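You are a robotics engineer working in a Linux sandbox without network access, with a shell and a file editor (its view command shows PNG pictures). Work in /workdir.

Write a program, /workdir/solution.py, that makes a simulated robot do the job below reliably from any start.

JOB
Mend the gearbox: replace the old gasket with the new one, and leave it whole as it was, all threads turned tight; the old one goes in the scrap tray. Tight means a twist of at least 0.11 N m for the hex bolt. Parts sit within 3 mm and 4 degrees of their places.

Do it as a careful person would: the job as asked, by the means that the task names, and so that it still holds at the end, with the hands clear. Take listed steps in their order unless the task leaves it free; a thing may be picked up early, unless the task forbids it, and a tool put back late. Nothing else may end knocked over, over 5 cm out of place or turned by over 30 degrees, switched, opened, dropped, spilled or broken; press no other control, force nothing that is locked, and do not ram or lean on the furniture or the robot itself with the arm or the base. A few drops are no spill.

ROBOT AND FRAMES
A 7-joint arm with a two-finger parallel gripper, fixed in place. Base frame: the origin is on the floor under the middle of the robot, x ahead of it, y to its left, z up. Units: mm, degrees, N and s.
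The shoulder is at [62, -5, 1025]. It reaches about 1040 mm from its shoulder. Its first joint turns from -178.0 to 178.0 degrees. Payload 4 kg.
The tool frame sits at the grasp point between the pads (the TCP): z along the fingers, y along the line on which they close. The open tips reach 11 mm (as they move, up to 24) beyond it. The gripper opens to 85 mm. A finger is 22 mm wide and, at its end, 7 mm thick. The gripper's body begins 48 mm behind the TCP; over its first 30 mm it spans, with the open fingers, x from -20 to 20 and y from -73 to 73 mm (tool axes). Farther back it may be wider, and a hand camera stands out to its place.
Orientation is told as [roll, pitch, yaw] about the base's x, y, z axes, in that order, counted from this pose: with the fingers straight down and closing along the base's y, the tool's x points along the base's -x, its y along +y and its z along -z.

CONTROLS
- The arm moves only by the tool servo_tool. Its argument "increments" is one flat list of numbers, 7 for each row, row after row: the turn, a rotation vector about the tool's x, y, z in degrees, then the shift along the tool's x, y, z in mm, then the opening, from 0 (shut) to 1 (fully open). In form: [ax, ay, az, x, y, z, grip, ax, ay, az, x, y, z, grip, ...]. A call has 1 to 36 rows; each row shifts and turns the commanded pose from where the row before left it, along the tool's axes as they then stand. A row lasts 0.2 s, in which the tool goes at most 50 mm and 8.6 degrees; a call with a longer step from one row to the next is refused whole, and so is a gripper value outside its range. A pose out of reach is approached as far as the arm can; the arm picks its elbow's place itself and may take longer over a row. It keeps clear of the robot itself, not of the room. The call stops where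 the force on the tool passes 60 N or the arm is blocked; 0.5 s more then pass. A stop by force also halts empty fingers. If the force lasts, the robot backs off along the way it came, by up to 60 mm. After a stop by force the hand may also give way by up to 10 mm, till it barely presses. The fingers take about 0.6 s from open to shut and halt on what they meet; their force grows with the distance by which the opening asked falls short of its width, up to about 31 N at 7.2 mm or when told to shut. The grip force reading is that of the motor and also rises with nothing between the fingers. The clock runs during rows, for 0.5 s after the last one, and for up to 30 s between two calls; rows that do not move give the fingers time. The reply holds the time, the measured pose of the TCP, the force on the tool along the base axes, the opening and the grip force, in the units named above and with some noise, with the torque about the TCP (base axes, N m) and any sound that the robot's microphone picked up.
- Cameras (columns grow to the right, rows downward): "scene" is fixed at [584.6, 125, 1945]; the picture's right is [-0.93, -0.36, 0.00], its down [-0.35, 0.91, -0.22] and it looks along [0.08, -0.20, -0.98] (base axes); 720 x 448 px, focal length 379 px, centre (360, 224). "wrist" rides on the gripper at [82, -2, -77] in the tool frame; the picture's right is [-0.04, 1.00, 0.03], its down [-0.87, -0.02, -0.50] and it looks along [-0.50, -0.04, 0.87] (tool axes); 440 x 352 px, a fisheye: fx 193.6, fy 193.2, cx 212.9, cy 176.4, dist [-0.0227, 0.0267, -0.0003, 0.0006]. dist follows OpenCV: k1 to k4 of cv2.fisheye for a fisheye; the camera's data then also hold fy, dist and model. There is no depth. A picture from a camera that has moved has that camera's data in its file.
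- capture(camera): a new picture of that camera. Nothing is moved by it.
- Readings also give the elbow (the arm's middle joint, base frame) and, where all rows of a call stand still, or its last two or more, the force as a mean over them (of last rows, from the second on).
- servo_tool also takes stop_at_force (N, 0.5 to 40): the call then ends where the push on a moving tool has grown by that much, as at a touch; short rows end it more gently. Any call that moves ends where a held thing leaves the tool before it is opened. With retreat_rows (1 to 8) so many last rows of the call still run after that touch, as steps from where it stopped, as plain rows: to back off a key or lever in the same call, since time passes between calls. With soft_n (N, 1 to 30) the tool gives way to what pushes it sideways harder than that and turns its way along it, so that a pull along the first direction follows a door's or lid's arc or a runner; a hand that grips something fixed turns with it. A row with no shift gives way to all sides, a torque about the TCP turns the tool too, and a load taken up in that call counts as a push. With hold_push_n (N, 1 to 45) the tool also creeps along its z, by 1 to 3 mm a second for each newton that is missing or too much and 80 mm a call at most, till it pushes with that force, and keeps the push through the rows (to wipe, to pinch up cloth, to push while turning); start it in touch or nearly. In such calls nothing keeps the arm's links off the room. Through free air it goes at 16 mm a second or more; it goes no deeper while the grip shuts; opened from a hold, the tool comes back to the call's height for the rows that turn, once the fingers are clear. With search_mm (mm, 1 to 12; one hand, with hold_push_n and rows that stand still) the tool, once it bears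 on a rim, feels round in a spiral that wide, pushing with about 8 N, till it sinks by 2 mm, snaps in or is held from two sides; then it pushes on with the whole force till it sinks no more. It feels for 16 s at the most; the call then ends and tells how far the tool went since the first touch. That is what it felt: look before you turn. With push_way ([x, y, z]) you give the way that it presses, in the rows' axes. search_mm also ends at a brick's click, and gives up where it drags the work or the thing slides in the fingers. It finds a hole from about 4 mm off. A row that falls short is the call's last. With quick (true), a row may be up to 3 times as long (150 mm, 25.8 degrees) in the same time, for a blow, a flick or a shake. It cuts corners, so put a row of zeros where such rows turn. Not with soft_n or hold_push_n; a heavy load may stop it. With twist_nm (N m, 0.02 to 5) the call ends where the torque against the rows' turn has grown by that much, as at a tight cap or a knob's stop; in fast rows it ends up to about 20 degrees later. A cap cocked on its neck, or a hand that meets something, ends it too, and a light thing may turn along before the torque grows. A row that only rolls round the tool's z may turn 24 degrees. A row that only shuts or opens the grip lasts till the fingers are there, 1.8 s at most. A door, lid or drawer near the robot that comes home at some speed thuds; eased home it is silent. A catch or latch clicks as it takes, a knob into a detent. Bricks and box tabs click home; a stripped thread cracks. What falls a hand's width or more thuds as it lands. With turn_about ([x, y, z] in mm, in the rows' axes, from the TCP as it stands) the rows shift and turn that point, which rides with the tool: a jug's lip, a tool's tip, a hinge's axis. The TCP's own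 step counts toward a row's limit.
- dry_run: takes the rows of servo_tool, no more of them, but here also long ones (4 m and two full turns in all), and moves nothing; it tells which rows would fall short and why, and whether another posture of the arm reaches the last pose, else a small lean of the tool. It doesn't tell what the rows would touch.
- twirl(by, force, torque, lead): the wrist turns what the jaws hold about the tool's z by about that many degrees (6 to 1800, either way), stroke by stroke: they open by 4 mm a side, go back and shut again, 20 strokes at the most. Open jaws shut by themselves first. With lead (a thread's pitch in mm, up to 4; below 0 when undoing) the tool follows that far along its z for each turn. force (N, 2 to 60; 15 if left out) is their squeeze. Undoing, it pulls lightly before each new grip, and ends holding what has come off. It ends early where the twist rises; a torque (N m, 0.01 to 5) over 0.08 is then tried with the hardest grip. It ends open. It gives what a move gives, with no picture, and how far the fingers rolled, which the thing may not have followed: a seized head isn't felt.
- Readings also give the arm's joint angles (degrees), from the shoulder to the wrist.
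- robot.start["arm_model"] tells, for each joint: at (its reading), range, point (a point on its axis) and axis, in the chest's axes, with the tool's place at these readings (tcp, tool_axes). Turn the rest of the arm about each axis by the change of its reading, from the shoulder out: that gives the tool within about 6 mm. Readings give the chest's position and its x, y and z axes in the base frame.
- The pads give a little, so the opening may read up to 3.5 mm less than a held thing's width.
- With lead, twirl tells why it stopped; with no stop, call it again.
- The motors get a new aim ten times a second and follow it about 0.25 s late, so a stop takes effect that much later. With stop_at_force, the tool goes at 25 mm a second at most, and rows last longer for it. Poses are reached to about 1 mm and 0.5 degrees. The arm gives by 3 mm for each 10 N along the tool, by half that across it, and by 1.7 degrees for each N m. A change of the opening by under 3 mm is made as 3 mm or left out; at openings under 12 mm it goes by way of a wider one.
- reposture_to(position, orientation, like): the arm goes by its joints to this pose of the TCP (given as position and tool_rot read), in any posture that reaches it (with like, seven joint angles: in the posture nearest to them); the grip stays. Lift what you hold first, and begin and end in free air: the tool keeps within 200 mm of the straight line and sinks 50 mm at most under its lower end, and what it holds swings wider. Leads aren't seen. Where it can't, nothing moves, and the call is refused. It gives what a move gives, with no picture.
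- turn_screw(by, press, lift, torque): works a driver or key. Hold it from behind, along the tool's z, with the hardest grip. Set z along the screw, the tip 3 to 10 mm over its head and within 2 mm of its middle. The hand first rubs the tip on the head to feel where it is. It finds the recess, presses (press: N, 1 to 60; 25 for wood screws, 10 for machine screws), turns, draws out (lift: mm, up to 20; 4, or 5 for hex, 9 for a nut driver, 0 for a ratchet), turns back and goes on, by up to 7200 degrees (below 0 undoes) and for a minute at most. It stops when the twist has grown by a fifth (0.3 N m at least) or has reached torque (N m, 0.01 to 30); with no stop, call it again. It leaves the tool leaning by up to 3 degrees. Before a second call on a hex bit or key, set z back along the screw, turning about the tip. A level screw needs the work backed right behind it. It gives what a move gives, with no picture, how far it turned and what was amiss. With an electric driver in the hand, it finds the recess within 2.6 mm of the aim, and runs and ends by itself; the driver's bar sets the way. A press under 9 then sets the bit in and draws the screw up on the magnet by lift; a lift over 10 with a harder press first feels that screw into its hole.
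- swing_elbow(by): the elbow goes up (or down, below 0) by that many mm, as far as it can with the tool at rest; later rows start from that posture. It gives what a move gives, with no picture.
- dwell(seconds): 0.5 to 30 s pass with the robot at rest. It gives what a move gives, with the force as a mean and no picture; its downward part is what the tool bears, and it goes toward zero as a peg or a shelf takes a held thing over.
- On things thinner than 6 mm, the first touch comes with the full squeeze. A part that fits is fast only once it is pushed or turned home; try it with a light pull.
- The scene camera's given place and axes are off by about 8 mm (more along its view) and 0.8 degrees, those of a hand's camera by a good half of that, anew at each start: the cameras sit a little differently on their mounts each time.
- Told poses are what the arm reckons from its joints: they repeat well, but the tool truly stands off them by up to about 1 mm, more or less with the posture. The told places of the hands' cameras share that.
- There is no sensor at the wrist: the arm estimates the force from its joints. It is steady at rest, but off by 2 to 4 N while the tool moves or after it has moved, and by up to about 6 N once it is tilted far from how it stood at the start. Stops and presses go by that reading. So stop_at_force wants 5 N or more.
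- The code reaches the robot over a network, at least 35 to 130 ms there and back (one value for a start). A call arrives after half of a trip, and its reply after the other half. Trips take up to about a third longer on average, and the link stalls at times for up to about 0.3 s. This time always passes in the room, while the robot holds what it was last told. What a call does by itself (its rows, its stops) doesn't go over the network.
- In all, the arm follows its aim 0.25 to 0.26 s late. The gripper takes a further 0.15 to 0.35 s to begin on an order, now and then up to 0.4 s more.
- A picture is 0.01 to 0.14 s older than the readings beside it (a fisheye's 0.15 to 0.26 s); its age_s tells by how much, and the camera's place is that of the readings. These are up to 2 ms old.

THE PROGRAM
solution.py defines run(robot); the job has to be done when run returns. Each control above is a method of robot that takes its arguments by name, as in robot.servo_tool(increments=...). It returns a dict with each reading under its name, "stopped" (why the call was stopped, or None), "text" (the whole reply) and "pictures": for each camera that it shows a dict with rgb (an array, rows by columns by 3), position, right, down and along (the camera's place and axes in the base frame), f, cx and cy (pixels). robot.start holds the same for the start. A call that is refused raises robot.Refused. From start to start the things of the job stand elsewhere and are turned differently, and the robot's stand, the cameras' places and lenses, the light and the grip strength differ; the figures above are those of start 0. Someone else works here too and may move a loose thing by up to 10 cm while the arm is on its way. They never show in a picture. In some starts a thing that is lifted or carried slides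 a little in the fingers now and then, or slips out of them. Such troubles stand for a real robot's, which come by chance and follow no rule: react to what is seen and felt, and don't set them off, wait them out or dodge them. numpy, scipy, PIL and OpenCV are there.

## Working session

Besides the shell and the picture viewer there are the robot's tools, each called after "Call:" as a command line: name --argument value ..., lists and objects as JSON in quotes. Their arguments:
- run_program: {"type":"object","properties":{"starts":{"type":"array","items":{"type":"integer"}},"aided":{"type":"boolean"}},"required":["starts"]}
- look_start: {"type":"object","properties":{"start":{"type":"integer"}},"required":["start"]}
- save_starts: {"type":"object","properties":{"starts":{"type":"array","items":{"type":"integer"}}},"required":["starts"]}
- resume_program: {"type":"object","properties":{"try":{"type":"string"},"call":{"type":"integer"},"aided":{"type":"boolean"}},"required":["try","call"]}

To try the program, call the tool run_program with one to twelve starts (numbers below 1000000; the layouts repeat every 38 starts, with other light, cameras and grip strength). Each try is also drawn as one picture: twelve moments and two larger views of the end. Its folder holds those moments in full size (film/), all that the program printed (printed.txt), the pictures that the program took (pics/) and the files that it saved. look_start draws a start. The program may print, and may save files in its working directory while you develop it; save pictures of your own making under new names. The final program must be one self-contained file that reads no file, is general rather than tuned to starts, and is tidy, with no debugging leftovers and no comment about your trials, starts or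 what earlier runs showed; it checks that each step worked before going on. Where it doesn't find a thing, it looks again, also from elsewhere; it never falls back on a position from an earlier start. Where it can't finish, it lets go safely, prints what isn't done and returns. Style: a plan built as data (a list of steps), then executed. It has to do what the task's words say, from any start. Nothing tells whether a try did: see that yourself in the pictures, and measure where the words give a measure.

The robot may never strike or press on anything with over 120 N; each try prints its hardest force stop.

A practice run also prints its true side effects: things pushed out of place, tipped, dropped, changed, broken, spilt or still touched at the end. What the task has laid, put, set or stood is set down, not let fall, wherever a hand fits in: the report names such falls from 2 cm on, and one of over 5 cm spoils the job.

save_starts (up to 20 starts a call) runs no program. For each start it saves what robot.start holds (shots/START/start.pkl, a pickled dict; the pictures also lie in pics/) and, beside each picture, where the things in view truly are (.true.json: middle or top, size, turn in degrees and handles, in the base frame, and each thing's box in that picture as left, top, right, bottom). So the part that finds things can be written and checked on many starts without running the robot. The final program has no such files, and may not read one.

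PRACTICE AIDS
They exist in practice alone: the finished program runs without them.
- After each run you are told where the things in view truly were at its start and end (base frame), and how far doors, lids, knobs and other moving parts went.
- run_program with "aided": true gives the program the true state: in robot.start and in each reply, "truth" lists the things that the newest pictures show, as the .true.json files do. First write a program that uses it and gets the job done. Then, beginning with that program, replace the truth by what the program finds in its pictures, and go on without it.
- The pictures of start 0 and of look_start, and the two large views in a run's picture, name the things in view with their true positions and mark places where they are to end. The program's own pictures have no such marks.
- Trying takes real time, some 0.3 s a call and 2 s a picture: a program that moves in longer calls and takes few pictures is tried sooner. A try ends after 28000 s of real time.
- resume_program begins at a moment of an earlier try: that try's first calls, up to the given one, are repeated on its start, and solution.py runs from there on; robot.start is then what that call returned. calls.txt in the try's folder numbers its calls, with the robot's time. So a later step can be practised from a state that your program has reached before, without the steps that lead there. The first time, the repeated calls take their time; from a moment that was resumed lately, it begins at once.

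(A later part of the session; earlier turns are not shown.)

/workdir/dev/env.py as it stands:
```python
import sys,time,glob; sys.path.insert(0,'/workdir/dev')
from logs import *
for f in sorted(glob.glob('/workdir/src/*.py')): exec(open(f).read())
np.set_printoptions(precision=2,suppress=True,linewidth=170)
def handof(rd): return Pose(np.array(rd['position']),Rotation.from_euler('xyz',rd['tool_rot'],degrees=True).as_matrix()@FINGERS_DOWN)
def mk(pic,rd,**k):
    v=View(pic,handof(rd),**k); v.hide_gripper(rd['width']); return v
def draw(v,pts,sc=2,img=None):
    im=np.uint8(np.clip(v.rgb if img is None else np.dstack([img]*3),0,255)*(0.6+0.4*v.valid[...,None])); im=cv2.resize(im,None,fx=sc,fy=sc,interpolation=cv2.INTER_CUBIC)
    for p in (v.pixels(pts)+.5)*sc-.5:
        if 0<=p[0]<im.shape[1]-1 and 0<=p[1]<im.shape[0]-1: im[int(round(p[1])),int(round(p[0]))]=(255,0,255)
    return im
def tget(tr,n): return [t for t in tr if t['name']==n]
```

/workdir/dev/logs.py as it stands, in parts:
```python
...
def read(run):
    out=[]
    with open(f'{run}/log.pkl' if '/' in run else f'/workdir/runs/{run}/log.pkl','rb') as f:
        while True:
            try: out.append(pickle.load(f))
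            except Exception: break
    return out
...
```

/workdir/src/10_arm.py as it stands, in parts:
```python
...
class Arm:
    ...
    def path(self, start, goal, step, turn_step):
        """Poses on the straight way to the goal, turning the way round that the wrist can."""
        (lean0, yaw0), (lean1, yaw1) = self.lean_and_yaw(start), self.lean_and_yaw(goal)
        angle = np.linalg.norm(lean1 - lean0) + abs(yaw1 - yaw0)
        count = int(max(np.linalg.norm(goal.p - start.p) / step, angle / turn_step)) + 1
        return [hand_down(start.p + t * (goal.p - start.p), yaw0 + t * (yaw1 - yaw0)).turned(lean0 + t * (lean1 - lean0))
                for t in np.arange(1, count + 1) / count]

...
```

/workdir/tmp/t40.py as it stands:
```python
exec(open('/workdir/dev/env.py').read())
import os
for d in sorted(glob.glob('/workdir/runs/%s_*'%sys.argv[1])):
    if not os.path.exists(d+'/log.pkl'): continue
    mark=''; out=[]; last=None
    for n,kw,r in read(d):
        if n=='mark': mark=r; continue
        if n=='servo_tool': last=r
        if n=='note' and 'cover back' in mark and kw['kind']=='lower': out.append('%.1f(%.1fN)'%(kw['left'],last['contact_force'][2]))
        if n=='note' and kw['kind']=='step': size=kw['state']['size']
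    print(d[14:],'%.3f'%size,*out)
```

Call:
run_program --starts '[53,57,56,54,48,47,44,55,63,68,78,79]' --aided true

```text
start 53: the program ran to its end; ended at 1211 s after 370 calls; force stops 0; side effects: none; picture: runs/069_start53/film.png
truly, at the start (base frame, mm): new gasket middle [659.0, 249.0, 816.0], turned 63.0 degrees; side cover middle [639.0, -63.0, 877.0], turned -87.0 degrees; hex bolt middle [676.0, 4.0, 869.0], turned -87.0 degrees; hex bolt middle [590.0, 0.0, 869.0], turned -87.0 degrees; hex bolt middle [676.0, -116.0, 869.0], turned 124.0 degrees; hex bolt middle [600.0, -120.0, 870.0], turned -162.0 degrees; old gasket middle [627.0, -64.0, 855.0], turned -87.0 degrees; scrap top [687.0, -301.0, 804.0], turned -80.0 degrees; bolt block middle [601.0, 102.0, 818.0], turned -108.0 degrees; scrap tray middle [687.0, -301.0, 815.0], turned -80.0 degrees
truly, at the end (base frame, mm): new gasket middle [627.0, -64.0, 855.0], turned -87.0 degrees; side cover middle [639.0, -63.0, 877.0], turned -87.0 degrees; hex bolt middle [676.0, 4.0, 869.0], turned 45.0 degrees; hex bolt middle [590.0, 0.0, 869.0], turned 43.0 degrees; hex bolt middle [676.0, -116.0, 869.0], turned -87.0 degrees; hex bolt middle [600.0, -120.0, 869.0], turned -26.0 degrees; old gasket middle [687.0, -300.0, 805.0], turned -81.0 degrees; scrap top [687.0, -301.0, 804.0], turned -80.0 degrees; bolt block middle [601.0, 102.0, 818.0], turned -108.0 degrees; gasket rest middle [638.0, 244.0, 807.0], turned -119.0 degrees
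truly, parts that move: choke lever turns from 0 (shut) to 45 (open) degrees: -0 at the start, -0 to -0 on the way, -0 at the end; fuel tap turns from 0 (shut) to 60 (open) degrees: 0.1 at the start, 0.1 to 0.1 on the way, 0.1 at the end; throttle lever turns from 0 (shut) to 30 (open) degrees: 0 at the start, 0 to 0 on the way, 0 at the end; ignition switch turns from 0 (shut) to 90 (open) degrees: 0 at the start, 0 to 0 on the way, 0 at the end
The gearbox is mended.

start 57: the program ran to its end; ended at 1203 s after 321 calls; force stops 0; side effects: none; picture: runs/069_start57/film.png
truly, at the start (base frame, mm): new gasket middle [718.0, 193.0, 818.0], turned 44.0 degrees; side cover middle [671.0, -115.0, 876.0], turned -95.0 degrees; hex bolt middle [716.0, -55.0, 868.0], turned -95.0 degrees; hex bolt middle [632.0, -47.0, 868.0], turned -95.0 degrees; hex bolt middle [700.0, -172.0, 869.0], turned -122.0 degrees; hex bolt middle [626.0, -164.0, 869.0], turned -78.0 degrees; old gasket middle [659.0, -114.0, 855.0], turned -95.0 degrees; scrap top [649.0, -361.0, 805.0], turned -107.0 degrees; gasket rest middle [696.0, 199.0, 809.0], turned -128.0 degrees; bolt block middle [733.0, 60.0, 816.0], turned -65.0 degrees
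truly, at the end (base frame, mm): new gasket middle [659.0, -114.0, 855.0], turned -95.0 degrees; side cover middle [671.0, -115.0, 876.0], turned -95.0 degrees; hex bolt middle [716.0, -55.0, 868.0], turned 79.0 degrees; hex bolt middle [632.0, -47.0, 868.0], turned 45.0 degrees; hex bolt middle [700.0, -172.0, 868.0], turned 63.0 degrees; hex bolt middle [626.0, -164.0, 868.0], turned 71.0 degrees; old gasket middle [642.0, -361.0, 805.0], turned -105.0 degrees; scrap top [649.0, -361.0, 805.0], turned -107.0 degrees; bolt block middle [733.0, 60.0, 816.0], turned -65.0 degrees; gasket rest middle [696.0, 199.0, 809.0], turned -128.0 degrees
truly, parts that move: fuel tap turns from 0 (shut) to 60 (open) degrees: 0.1 at the start, 0.1 to 0.1 on the way, 0.1 at the end; choke lever turns from 0 (shut) to 45 (open) degrees: -0 at the start, -0 to -0 on the way, -0 at the end; throttle lever turns from 0 (shut) to 30 (open) degrees: 0 at the start, 0 to 0 on the way, 0 at the end; ignition switch turns from 0 (shut) to 90 (open) degrees: 0 at the start, 0 to 0 on the way, 0 at the end
The gearbox is mended.

start 56: the program ran to its end; ended at 1158 s after 333 calls; force stops 0; side effects: none; picture: runs/069_start56/film.png
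truly, at the start (base frame, mm): new gasket middle [608.0, 174.0, 811.0], turned 80.0 degrees; side cover middle [655.0, -124.0, 868.0], turned -90.0 degrees; hex bolt middle [693.0, -61.0, 861.0], turned -58.0 degrees; hex bolt middle [610.0, -61.0, 861.0], turned -30.0 degrees; hex bolt middle [688.0, -176.0, 861.0], turned 143.0 degrees; hex bolt middle [615.0, -177.0, 861.0], turned 50.0 degrees; old gasket middle [643.0, -124.0, 847.0], turned -90.0 degrees; scrap top [661.0, -373.0, 798.0], turned -110.0 degrees; scrap tray middle [661.0, -373.0, 809.0], turned -110.0 degrees
truly, at the end (base frame, mm): new gasket middle [643.0, -124.0, 847.0], turned -90.0 degrees; side cover middle [655.0, -124.0, 868.0], turned -90.0 degrees; hex bolt middle [693.0, -61.0, 860.0], turned -9.0 degrees; hex bolt middle [610.0, -61.0, 860.0], turned -2.0 degrees; hex bolt middle [688.0, -176.0, 860.0], turned 173.0 degrees; hex bolt middle [615.0, -177.0, 860.0], turned 124.0 degrees; old gasket middle [661.0, -373.0, 799.0], turned -110.0 degrees; scrap top [661.0, -373.0, 798.0], turned -110.0 degrees; bolt block middle [633.0, 32.0, 811.0], turned -138.0 degrees; gasket rest middle [605.0, 175.0, 802.0], turned -88.0 degrees
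truly, parts that move: choke lever turns from 0 (shut) to 45 (open) degrees: -0 at the start, -0 to -0 on the way, -0 at the end; fuel tap turns from 0 (shut) to 60 (open) degrees: 0.1 at the start, 0.1 to 0.1 on the way, 0.1 at the end; throttle lever turns from 0 (shut) to 30 (open) degrees: 0 at the start, 0 to 0 on the way, 0 at the end; ignition switch turns from 0 (shut) to 90 (open) degrees: 0 at the start, 0 to 0 on the way, 0 at the end
The gearbox is mended.

start 54: the program ran to its end; ended at 1157 s after 325 calls; force stops 0; side effects: none; picture: runs/069_start54/film.png
truly, at the start (base frame, mm): new gasket middle [656.0, 206.0, 824.0], turned -90.0 degrees; side cover middle [672.0, -84.0, 883.0], turned -87.0 degrees; hex bolt middle [707.0, -18.0, 875.0], turned -87.0 degrees; hex bolt middle [623.0, -23.0, 876.0], turned -169.0 degrees; hex bolt middle [708.0, -136.0, 876.0], turned 42.0 degrees; hex bolt middle [634.0, -140.0, 875.0], turned 84.0 degrees; old gasket middle [660.0, -85.0, 862.0], turned -87.0 degrees; scrap top [713.0, -313.0, 811.0], turned -75.0 degrees
truly, at the end (base frame, mm): new gasket middle [660.0, -85.0, 862.0], turned -87.0 degrees; side cover middle [672.0, -84.0, 883.0], turned -87.0 degrees; hex bolt middle [707.0, -18.0, 875.0], turned -115.0 degrees; hex bolt middle [623.0, -23.0, 875.0], turned -162.0 degrees; hex bolt middle [708.0, -136.0, 875.0], turned 151.0 degrees; hex bolt middle [634.0, -140.0, 875.0], turned 49.0 degrees; old gasket middle [708.0, -313.0, 812.0], turned -76.0 degrees; scrap top [713.0, -313.0, 811.0], turned -75.0 degrees; bolt block middle [671.0, 67.0, 822.0], turned -79.0 degrees; gasket rest middle [661.0, 210.0, 816.0], turned -74.0 degrees
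truly, parts that move: choke lever turns from 0 (shut) to 45 (open) degrees: -0 at the start, -0 to -0 on the way, -0 at the end; fuel tap turns from 0 (shut) to 60 (open) degrees: 0.1 at the start, 0.1 to 0.1 on the way, 0.1 at the end; throttle lever turns from 0 (shut) to 30 (open) degrees: 0 at the start, 0 to 0 on the way, 0 at the end; ignition switch turns from 0 (shut) to 90 (open) degrees: 0 at the start, 0 to 0 on the way, 0 at the end
The gearbox is mended.

start 48: the program ran to its end; ended at 1076 s after 314 calls; force stops 0; side effects: none; picture: runs/069_start48/film.png
truly, at the start (base frame, mm): new gasket middle [557.0, 354.0, 808.0], turned -55.0 degrees; side cover middle [612.0, 15.0, 868.0], turned -84.0 degrees; hex bolt middle [645.0, 84.0, 861.0], turned 112.0 degrees; hex bolt middle [560.0, 75.0, 862.0], turned 88.0 degrees; hex bolt middle [651.0, -35.0, 861.0], turned -80.0 degrees; hex bolt middle [576.0, -42.0, 860.0], turned -84.0 degrees; old gasket middle [600.0, 14.0, 847.0], turned -84.0 degrees; scrap top [673.0, -203.0, 796.0], turned -77.0 degrees; scrap tray middle [673.0, -203.0, 807.0], turned -77.0 degrees; bolt block middle [612.0, 200.0, 807.0], turned -31.0 degrees
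truly, at the end (base frame, mm): new gasket middle [600.0, 14.0, 847.0], turned -84.0 degrees; side cover middle [612.0, 16.0, 868.0], turned -84.0 degrees; hex bolt middle [645.0, 84.0, 860.0], turned -145.0 degrees; hex bolt middle [560.0, 75.0, 860.0], turned -179.0 degrees; hex bolt middle [651.0, -35.0, 860.0], turned 15.0 degrees; hex bolt middle [576.0, -42.0, 860.0], turned 21.0 degrees; old gasket middle [668.0, -202.0, 797.0], turned -77.0 degrees; scrap top [673.0, -203.0, 796.0], turned -77.0 degrees; bolt block middle [612.0, 200.0, 807.0], turned -31.0 degrees; scrap tray middle [673.0, -203.0, 807.0], turned -77.0 degrees
truly, parts that move: choke lever turns from 0 (shut) to 45 (open) degrees: -0 at the start, -0 to -0 on the way, -0 at the end; fuel tap turns from 0 (shut) to 60 (open) degrees: 0.1 at the start, 0.1 to 0.1 on the way, 0.1 at the end; throttle lever turns from 0 (shut) to 30 (open) degrees: 0 at the start, 0 to 0 on the way, 0 at the end; ignition switch turns from 0 (shut) to 90 (open) degrees: 0 at the start, 0 to 0 on the way, 0 at the end
The gearbox is mended.

start 47: the program ran to its end; ended at 1096 s after 333 calls; force stops 0; side effects: none; picture: runs/069_start47/film.png
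truly, at the start (base frame, mm): new gasket middle [618.0, 184.0, 824.0], turned 123.0 degrees; side cover middle [563.0, -135.0, 884.0], turned -91.0 degrees; hex bolt middle [603.0, -71.0, 877.0], turned -151.0 degrees; hex bolt middle [519.0, -70.0, 876.0], turned -91.0 degrees; hex bolt middle [596.0, -189.0, 878.0], turned -17.0 degrees; hex bolt middle [522.0, -188.0, 878.0], turned -10.0 degrees; old gasket middle [551.0, -134.0, 863.0], turned -91.0 degrees; scrap top [591.0, -381.0, 813.0], turned -99.0 degrees; gasket rest middle [622.0, 182.0, 816.0], turned -88.0 degrees; bolt block middle [541.0, -11.0, 826.0], turned 89.0 degrees
truly, at the end (base frame, mm): new gasket middle [552.0, -134.0, 863.0], turned -91.0 degrees; side cover middle [563.0, -135.0, 884.0], turned -91.0 degrees; hex bolt middle [603.0, -71.0, 876.0], turned -13.0 degrees; hex bolt middle [519.0, -70.0, 876.0], turned 37.0 degrees; hex bolt middle [596.0, -189.0, 876.0], turned 155.0 degrees; hex bolt middle [522.0, -188.0, 876.0], turned 159.0 degrees; old gasket middle [592.0, -381.0, 813.0], turned -100.0 degrees; scrap top [591.0, -381.0, 813.0], turned -99.0 degrees; bolt block middle [541.0, -11.0, 826.0], turned 89.0 degrees; gasket rest middle [622.0, 182.0, 816.0], turned -88.0 degrees
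truly, parts that move: throttle lever turns from 0 (shut) to 30 (open) degrees: 0 at the start, 0 to 0 on the way, 0 at the end; choke lever turns from 0 (shut) to 45 (open) degrees: -0 at the start, -0 to -0 on the way, -0 at the end; fuel tap turns from 0 (shut) to 60 (open) degrees: 0.1 at the start, 0.1 to 0.1 on the way, 0.1 at the end; ignition switch turns from 0 (shut) to 90 (open) degrees: 0 at the start, 0 to 0 on the way, 0 at the end
The gearbox is mended.

start 44: the program ran to its end; ended at 1344 s after 344 calls; force stops 0; side effects: none; picture: runs/069_start44/film.png
truly, at the start (base frame, mm): new gasket middle [651.0, 311.0, 827.0], turned 56.0 degrees; side cover middle [595.0, -38.0, 883.0], turned -87.0 degrees; hex bolt middle [629.0, 27.0, 878.0], turned -95.0 degrees; hex bolt middle [547.0, 22.0, 875.0], turned -87.0 degrees; hex bolt middle [631.0, -88.0, 876.0], turned -108.0 degrees; hex bolt middle [558.0, -92.0, 878.0], turned -117.0 degrees; old gasket middle [583.0, -38.0, 862.0], turned -87.0 degrees; scrap top [686.0, -264.0, 813.0], turned -96.0 degrees
truly, at the end (base frame, mm): new gasket middle [583.0, -38.0, 862.0], turned -87.0 degrees; side cover middle [595.0, -38.0, 883.0], turned -87.0 degrees; hex bolt middle [629.0, 27.0, 875.0], turned -102.0 degrees; hex bolt middle [547.0, 22.0, 875.0], turned -163.0 degrees; hex bolt middle [631.0, -88.0, 875.0], turned -62.0 degrees; hex bolt middle [558.0, -92.0, 875.0], turned 139.0 degrees; old gasket middle [686.0, -264.0, 814.0], turned -96.0 degrees; scrap top [686.0, -264.0, 813.0], turned -96.0 degrees; bolt block middle [568.0, 91.0, 828.0], turned -101.0 degrees
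truly, parts that move: choke lever turns from 0 (shut) to 45 (open) degrees: -0 at the start, -0 to -0 on the way, -0 at the end; fuel tap turns from 0 (shut) to 60 (open) degrees: 0.1 at the start, 0.1 to 0.1 on the way, 0.1 at the end; throttle lever turns from 0 (shut) to 30 (open) degrees: 0 at the start, 0 to 0 on the way, 0 at the end; ignition switch turns from 0 (shut) to 90 (open) degrees: 0 at the start, 0 to 0 on the way, 0 at the end; starter lever turns from 0 (shut) to 90 (open) degrees: -0 at the start, -0 to -0 on the way, -0 at the end
The gearbox is mended.

start 55: the program ran to its end; ended at 1260 s after 329 calls; force stops 0; side effects: none; picture: runs/069_start55/film.png
truly, at the start (base frame, mm): new gasket middle [540.0, 316.0, 810.0], turned 133.0 degrees; side cover middle [552.0, -33.0, 867.0], turned -91.0 degrees; hex bolt middle [592.0, 30.0, 860.0], turned 120.0 degrees; hex bolt middle [508.0, 32.0, 859.0], turned -91.0 degrees; hex bolt middle [585.0, -87.0, 859.0], turned -91.0 degrees; hex bolt middle [511.0, -86.0, 861.0], turned 107.0 degrees; old gasket middle [540.0, -33.0, 846.0], turned -91.0 degrees; scrap top [568.0, -270.0, 796.0], turned -93.0 degrees
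truly, at the end (base frame, mm): new gasket middle [540.0, -33.0, 846.0], turned -91.0 degrees; side cover middle [552.0, -32.0, 867.0], turned -91.0 degrees; hex bolt middle [592.0, 30.0, 859.0], turned 30.0 degrees; hex bolt middle [508.0, 32.0, 859.0], turned 174.0 degrees; hex bolt middle [585.0, -87.0, 859.0], turned -109.0 degrees; hex bolt middle [511.0, -86.0, 859.0], turned 46.0 degrees; old gasket middle [564.0, -270.0, 796.0], turned -94.0 degrees; scrap top [568.0, -270.0, 796.0], turned -93.0 degrees; bolt block middle [595.0, 146.0, 806.0], turned -91.0 degrees; scrap tray middle [568.0, -270.0, 806.0], turned -93.0 degrees; gasket rest middle [548.0, 307.0, 800.0], turned -74.0 degrees
truly, parts that move: choke lever turns from 0 (shut) to 45 (open) degrees: -0 at the start, -0 to -0 on the way, -0 at the end; fuel tap turns from 0 (shut) to 60 (open) degrees: 0.1 at the start, 0.1 to 0.1 on the way, 0.1 at the end; throttle lever turns from 0 (shut) to 30 (open) degrees: 0 at the start, 0 to 0 on the way, 0 at the end
The gearbox is mended.

start 63: the program ran to its end; ended at 1356 s after 343 calls; force stops 0; side effects: none; picture: runs/069_start63/film.png
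truly, at the start (base frame, mm): new gasket middle [738.0, 235.0, 813.0], turned 82.0 degrees; side cover middle [673.0, -49.0, 871.0], turned -91.0 degrees; hex bolt middle [713.0, 14.0, 864.0], turned -71.0 degrees; hex bolt middle [629.0, 15.0, 865.0], turned 143.0 degrees; hex bolt middle [706.0, -103.0, 864.0], turned 173.0 degrees; hex bolt middle [632.0, -101.0, 863.0], turned -91.0 degrees; old gasket middle [661.0, -49.0, 850.0], turned -91.0 degrees; scrap top [706.0, -292.0, 801.0], turned -101.0 degrees
truly, at the end (base frame, mm): new gasket middle [661.0, -49.0, 850.0], turned -91.0 degrees; side cover middle [673.0, -49.0, 871.0], turned -91.0 degrees; hex bolt middle [713.0, 14.0, 863.0], turned -170.0 degrees; hex bolt middle [629.0, 15.0, 863.0], turned 107.0 degrees; hex bolt middle [706.0, -103.0, 863.0], turned 54.0 degrees; hex bolt middle [632.0, -101.0, 863.0], turned -103.0 degrees; old gasket middle [705.0, -291.0, 801.0], turned -101.0 degrees; scrap top [706.0, -292.0, 801.0], turned -101.0 degrees; bolt block middle [645.0, 126.0, 812.0], turned -107.0 degrees
truly, parts that move: fuel tap turns from 0 (shut) to 60 (open) degrees: 0.1 at the start, 0.1 to 0.1 on the way, 0.1 at the end; choke lever turns from 0 (shut) to 45 (open) degrees: -0 at the start, -0 to -0 on the way, -0 at the end; throttle lever turns from 0 (shut) to 30 (open) degrees: 0 at the start, 0 to 0 on the way, 0 at the end; ignition switch turns from 0 (shut) to 90 (open) degrees: 0 at the start, 0 to 0 on the way, 0 at the end
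The gearbox is mended.

start 68: the program ran to its end; ended at 1308 s after 336 calls; force stops 0; side effects: none; picture: runs/069_start68/film.png
truly, at the start (base frame, mm): new gasket middle [499.0, 419.0, 812.0], turned 136.0 degrees; side cover middle [569.0, 108.0, 868.0], turned -85.0 degrees; hex bolt middle [601.0, 173.0, 860.0], turned -85.0 degrees; hex bolt middle [519.0, 166.0, 861.0], turned -62.0 degrees; hex bolt middle [607.0, 59.0, 860.0], turned -85.0 degrees; hex bolt middle [535.0, 52.0, 860.0], turned -85.0 degrees; old gasket middle [557.0, 106.0, 847.0], turned -85.0 degrees; scrap top [562.0, -129.0, 798.0], turned -82.0 degrees; bolt block middle [595.0, 246.0, 810.0], turned -78.0 degrees; gasket rest middle [506.0, 420.0, 803.0], turned -63.0 degrees
truly, at the end (base frame, mm): new gasket middle [557.0, 107.0, 847.0], turned -85.0 degrees; side cover middle [569.0, 108.0, 868.0], turned -85.0 degrees; hex bolt middle [601.0, 173.0, 860.0], turned 137.0 degrees; hex bolt middle [519.0, 166.0, 860.0], turned 161.0 degrees; hex bolt middle [607.0, 59.0, 860.0], turned 112.0 degrees; hex bolt middle [535.0, 52.0, 860.0], turned 104.0 degrees; old gasket middle [558.0, -129.0, 799.0], turned -82.0 degrees; scrap top [562.0, -129.0, 798.0], turned -82.0 degrees; scrap tray middle [562.0, -129.0, 810.0], turned -82.0 degrees; bolt block middle [595.0, 246.0, 810.0], turned -78.0 degrees
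truly, parts that move: fuel tap turns from 0 (shut) to 60 (open) degrees: 0.1 at the start, 0.1 to 0.1 on the way, 0.1 at the end; choke lever turns from 0 (shut) to 45 (open) degrees: -0 at the start, -0 to -0 on the way, -0 at the end; throttle lever turns from 0 (shut) to 30 (open) degrees: 0 at the start, 0 to 0 on the way, 0 at the end
The gearbox is mended.

start 78: the program ran to its end; ended at 1192 s after 314 calls; force stops 0; side effects: none; picture: runs/069_start78/film.png
truly, at the start (base frame, mm): new gasket middle [745.0, 339.0, 815.0], turned 71.0 degrees; side cover middle [693.0, -19.0, 875.0], turned -93.0 degrees; hex bolt middle [736.0, 43.0, 869.0], turned 99.0 degrees; hex bolt middle [651.0, 48.0, 869.0], turned 159.0 degrees; hex bolt middle [724.0, -75.0, 867.0], turned -93.0 degrees; hex bolt middle [650.0, -71.0, 868.0], turned 158.0 degrees; old gasket middle [681.0, -19.0, 854.0], turned -93.0 degrees; scrap top [708.0, -275.0, 803.0], turned -103.0 degrees; bolt block middle [764.0, 171.0, 814.0], turned -101.0 degrees
truly, at the end (base frame, mm): new gasket middle [682.0, -19.0, 854.0], turned -93.0 degrees; side cover middle [693.0, -20.0, 875.0], turned -93.0 degrees; hex bolt middle [736.0, 43.0, 867.0], turned -98.0 degrees; hex bolt middle [651.0, 48.0, 867.0], turned 39.0 degrees; hex bolt middle [724.0, -75.0, 867.0], turned 76.0 degrees; hex bolt middle [650.0, -71.0, 867.0], turned -75.0 degrees; old gasket middle [703.0, -273.0, 804.0], turned -103.0 degrees; scrap top [708.0, -275.0, 803.0], turned -103.0 degrees
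truly, parts that move: fuel tap turns from 0 (shut) to 60 (open) degrees: 0.1 at the start, 0.1 to 0.1 on the way, 0.1 at the end; choke lever turns from 0 (shut) to 45 (open) degrees: -0 at the start, -0 to -0 on the way, -0 at the end; throttle lever turns from 0 (shut) to 30 (open) degrees: 0 at the start, 0 to 0 on the way, 0 at the end; ignition switch turns from 0 (shut) to 90 (open) degrees: 0 at the start, 0 to 0 on the way, 0 at the end
The gearbox is mended.

start 79: the program ran to its end; ended at 1221 s after 315 calls; force stops 0; side effects: none; picture: runs/069_start79/film.png
truly, at the start (base frame, mm): new gasket middle [697.0, 229.0, 813.0], turned -120.0 degrees; side cover middle [670.0, -109.0, 871.0], turned -91.0 degrees; hex bolt middle [710.0, -47.0, 863.0], turned -91.0 degrees; hex bolt middle [626.0, -45.0, 863.0], turned -91.0 degrees; hex bolt middle [702.0, -163.0, 865.0], turned -132.0 degrees; hex bolt middle [628.0, -161.0, 863.0], turned -91.0 degrees; old gasket middle [658.0, -109.0, 850.0], turned -91.0 degrees; scrap top [666.0, -341.0, 800.0], turned -82.0 degrees; bolt block middle [715.0, 79.0, 815.0], turned -48.0 degrees
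truly, at the end (base frame, mm): new gasket middle [658.0, -109.0, 850.0], turned -91.0 degrees; side cover middle [670.0, -109.0, 871.0], turned -91.0 degrees; hex bolt middle [710.0, -47.0, 863.0], turned -16.0 degrees; hex bolt middle [626.0, -45.0, 863.0], turned -88.0 degrees; hex bolt middle [702.0, -163.0, 863.0], turned -128.0 degrees; hex bolt middle [628.0, -161.0, 863.0], turned -40.0 degrees; old gasket middle [658.0, -341.0, 801.0], turned -83.0 degrees; scrap top [666.0, -341.0, 800.0], turned -82.0 degrees; bolt block middle [715.0, 79.0, 815.0], turned -48.0 degrees
truly, parts that move: fuel tap turns from 0 (shut) to 60 (open) degrees: 0.1 at the start, 0.1 to 0.1 on the way, 0.1 at the end; choke lever turns from 0 (shut) to 45 (open) degrees: -0 at the start, -0 to -0 on the way, -0 at the end; throttle lever turns from 0 (shut) to 30 (open) degrees: 0 at the start, 0 to 0 on the way, 0 at the end; ignition switch turns from 0 (shut) to 90 (open) degrees: 0 at the start, 0 to 0 on the way, 0 at the end
The gearbox is mended.
```

```bash
cd /workdir && python3 tmp/t31.py 069; echo; python3 tmp/t40.py 069; python3 tmp/t31.py 058
```

```text
069/44 d8 off6 t0 58 22 130 -29 | 069/47 d6 off6 t0 -2 -7 1 -1 | 069/48 d6 off6 t0 0 -4 -1 | 069/53 d4 off7 t0 0 2 -1 1 | 069/54 d6 off5 t0 2 12 161 -10 | 069/55 d7 off6 t0 -31 -63 30 -2 | 069/56 d6 off6 t0 -17 -6 2 4 | 069/57 d6 off6 t0 -7 -7 | 069/63 d8 off6 t0 16 55 -49 89 | 069/68 d7 off7 t0 2 26 -4 -23 | 069/78 d6 off6 t0 4 -32 | 069/79 d7 off7 t0 45 -23 -28 36 | 
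069_start44 1.003 -0.8(0.0N) 0.2(-3.3N) 5.5(-3.9N) 0.0(0.9N)
069_start47 1.029 -0.6(2.2N) 0.2(-1.8N) -0.1(-0.8N) -0.2(2.1N)
069_start48 1.031 0.0(0.9N) 0.6(-0.6N) 0.6(-1.5N) 0.4(1.1N)
069_start53 1.045 -0.2(-0.5N) 0.4(-3.2N) 2.0(-4.3N) -0.1(0.3N)
069_start54 1.019 -0.6(0.4N) 0.2(-3.3N) 0.2(-2.8N) -0.1(12.2N)
069_start55 1.019 -0.3(0.1N) 0.1(-1.8N) 2.9(-1.6N) -0.3(1.4N)
069_start56 1.005 0.4(0.2N) 0.2(-2.6N) 0.1(-2.1N) -0.1(1.0N)
069_start57 1.021 -0.4(1.0N) 0.4(-3.1N) 1.9(-2.1N) 0.1(1.4N)
069_start63 1.013 -0.7(0.1N) 0.2(-1.0N) 0.5(-2.8N) -0.3(0.7N)
069_start68 0.998 -0.3(-1.0N) -0.0(-3.8N) 0.4(-2.6N) -0.2(0.4N)
069_start78 1.031 -0.2(0.5N) 0.3(-2.3N) 1.5(-2.2N) -0.2(11.9N)
069_start79 1.019 0.5(0.7N) 0.4(-0.2N) 3.1(-0.4N) -0.1(0.7N)
058/52 d7 off1 t0 17 -27 | 058/56 d6 off0 t0 -1 0 -1 -1 | 058/57 d6 off0 t0 OUT -70 -19 | 058/58 d7 off1 t0 171 35 -6 | 058/59 d5 off1 t0 -68 -69 1 1 | 058/60 d6 off1 t1 1 2 63 3 | 058/61 d6 off1 t0 0 -4 -1 0 | 058/62 d6 off1 t0 0 1 0 0 | 058/63 d8 off1 t0 138 0 0 0 | 058/68 d8 off1 t0 -3 -42 -12 14 | 058/71 d8 off1 t1 0 0 -1 6 | 058/75 d6 off0 t0 -1 0 0 -1 | 
```

```bash
cd /workdir && cat > tmp/t41.py <<'F'
exec(open('/workdir/dev/env.py').read())
import os
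for d in sorted(glob.glob('/workdir/runs/%s*'%sys.argv[1])):
    if not os.path.exists(d+'/log.pkl'): continue
    mark=''; k=0; print(d[14:])
    for n,kw,r in read(d):
        if n=='mark': mark=r; continue
        if 'cover back' not in mark: continue
        if n=='note' and kw['kind']=='lower': k+=1
        if n=='servo_tool':
            if k>=2 and r['width']<50 and r['width']>20: print('  ',np.array(r['position'])-p0,r['contact_force'],r['ft_torque'],r['width'],(r['stopped'] or '')[:40],r.get('heard',''))
            else: p0=np.array(r['position'])
F
python3 tmp/t41.py 069
```

```text
069_start44
   [-0.2 -5.8 -0.1] [0.5, 2.3, -4.7] [-0.05, 0.17, 0.04] 39.3  
   [-0.2 -6.  -0.5] [0.4, 1.3, -3.9] [-0.05, 0.05, -0.03] 39.3 stopped in row 5: the force on the tool  
   [-0.5 -4.8 -0.7] [-0.4, 0.1, -0.3] [-0.04, -0.15, -0.13] 38.9 stopped in row 10: it sank and bears aga 
   [ 0.1 -0.1  0. ] [-0.4, 0.8, -0.2] [-0.01, -0.18, -0.13] 24.8  
069_start47
   [-0.3 -6.6 -0.7] [1.5, 0.0, -5.7] [-0.04, 0.12, 0.17] 40.5  
   [-0.4 -6.6 -6.3] [1.7, -0.2, -0.8] [-0.04, 0.3, 0.32] 40.5 stopped in row 8: the force on the tool  
   [0. 0. 0.] [1.6, -0.7, -1.2] [0.24, 0.24, 0.05] 24.8  
069_start48
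   [ 0.6 -6.1 -0.4] [-0.1, 2.2, -4.2] [-0.12, 0.09, -0.03] 40.8  
   [ 0.4 -5.5 -6. ] [1.4, 1.9, -1.5] [-0.25, 0.19, 0.05] 40.8 stopped in row 9: the force on the tool  
   [-0.7  0.8  0. ] [0.5, 0.4, 0.2] [-0.04, 0.02, -0.13] 24.8  
069_start53
   [ 0.4 -7.  -0.7] [-1.9, 1.3, -4.1] [-0.1, -0.05, -0.06] 41.2  
   [ 0.3 -5.9 -4.5] [-0.2, -0.9, -4.3] [0.03, 0.02, -0.14] 41.2 stopped in row 8: the force on the tool  
   [ 0.1 -0.2  0.1] [-1.2, -0.1, -0.4] [0.09, -0.15, -0.09] 24.8  
069_start54
   [ 0.8 -6.6 -0.2] [-0.5, 0.9, -2.9] [-0.07, 0.21, -0.15] 40.0  
   [ 0.9 -6.8 -5.9] [-0.4, -0.7, -2.8] [-0.01, 0.04, -0.1] 40.0 stopped in row 8: the force on the tool  
   [0.1 0.1 0.1] [-0.4, 1.0, -0.6] [-0.23, 0.01, -0.26] 24.9  
069_start55
   [-1.1 -5.   0.3] [-1.3, 3.6, -3.4] [-0.38, 0.22, -0.23] 40.3  
   [-0.4 -4.5 -3.5] [-1.0, 0.7, -1.2] [0.0, 0.19, -0.11] 40.3 stopped in row 8: the force on the tool  
   [-0.6 -4.7 -3.1] [-0.9, 2.8, -1.6] [-0.14, 0.27, -0.1] 40.3 stopped in row 5: the force on the tool  
   [ 0.1 -0.1 -1.2] [-0.4, 0.5, 1.2] [-0.06, -0.14, 0.02] 24.7  
069_start56
   [ 0.3 -5.4 -0.2] [-0.4, 1.2, -3.7] [-0.16, -0.38, 0.05] 39.6  
   [ 0.2 -5.7 -5.9] [1.1, 0.7, -2.1] [-0.1, -0.07, 0.03] 39.6 stopped in row 8: the force on the tool  
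   [0.  0.1 0. ] [1.3, 0.5, -0.4] [0.04, -0.09, 0.05] 24.8  
069_start57
   [-0.7 -6.1 -0.2] [-0.2, 1.7, -3.7] [-0.15, -0.03, 0.08] 40.3  
   [-0.6 -4.8 -4.4] [-0.2, 0.8, -2.1] [-0.01, -0.12, 0.16] 40.3 stopped in row 7: the force on the tool  
   [0.  0.8 0.6] [0.7, -0.3, -0.4] [0.07, 0.04, 0.15] 24.8  
069_start63
   [ 0.1 -4.9 -0.3] [-1.4, 2.9, -3.0] [0.11, -0.17, 0.06] 39.9  
   [-0.1 -4.4 -5.6] [-0.6, 2.6, -2.8] [0.16, -0.03, 0.2] 39.9 stopped in row 8: the force on the tool  
   [ 0.   0.  -0.1] [-0.9, 1.2, 0.9] [-0.16, -0.14, -0.03] 24.7  
069_start68
   [ 0.3 -5.3 -0.3] [-2.7, 0.7, -3.7] [0.3, -0.38, 0.3] 39.7  
   [ 0.4 -5.4 -5.4] [-3.2, 0.9, -2.6] [0.21, -0.48, 0.21] 39.7 stopped in row 8: the force on the tool  
   [0.  0.  0.2] [-0.8, -3.0, -2.3] [0.37, -0.14, -0.21] 25.0  
069_start78
   [-0.8 -6.4 -0.4] [-1.0, 2.1, -1.5] [-0.14, -0.11, -0.06] 40.4  
   [-0.5 -5.3 -4.2] [-2.5, 2.1, 0.7] [0.06, -0.14, -0.06] 40.4 stopped in row 7: the force on the tool  
   [-1.  -5.9 -4.8] [-1.5, 0.0, -2.2] [-0.05, -0.35, 0.12] 40.8 stopped in row 6: the force on the tool  
   [0.1 0.2 0. ] [0.4, 0.3, 0.6] [-0.21, -0.12, -0.13] 24.8  
069_start79
   [-0.6 -5.7 -0.5] [-0.8, 1.8, -1.7] [0.14, -0.01, -0.08] 40.0  
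   [-0.7 -4.8 -3.3] [-0.8, 0.6, -0.1] [0.2, -0.04, -0.07] 40.0 stopped in row 7: the force on the tool  
   [-0.8 -4.8 -3.2] [-0.6, 0.6, -0.4] [0.19, -0.05, -0.07] 40.0 stopped in row 6: the force on the tool  
   [ 0.6  0.6 -0.9] [0.3, -1.3, -0.2] [0.18, 0.16, -0.01] 24.8  
```

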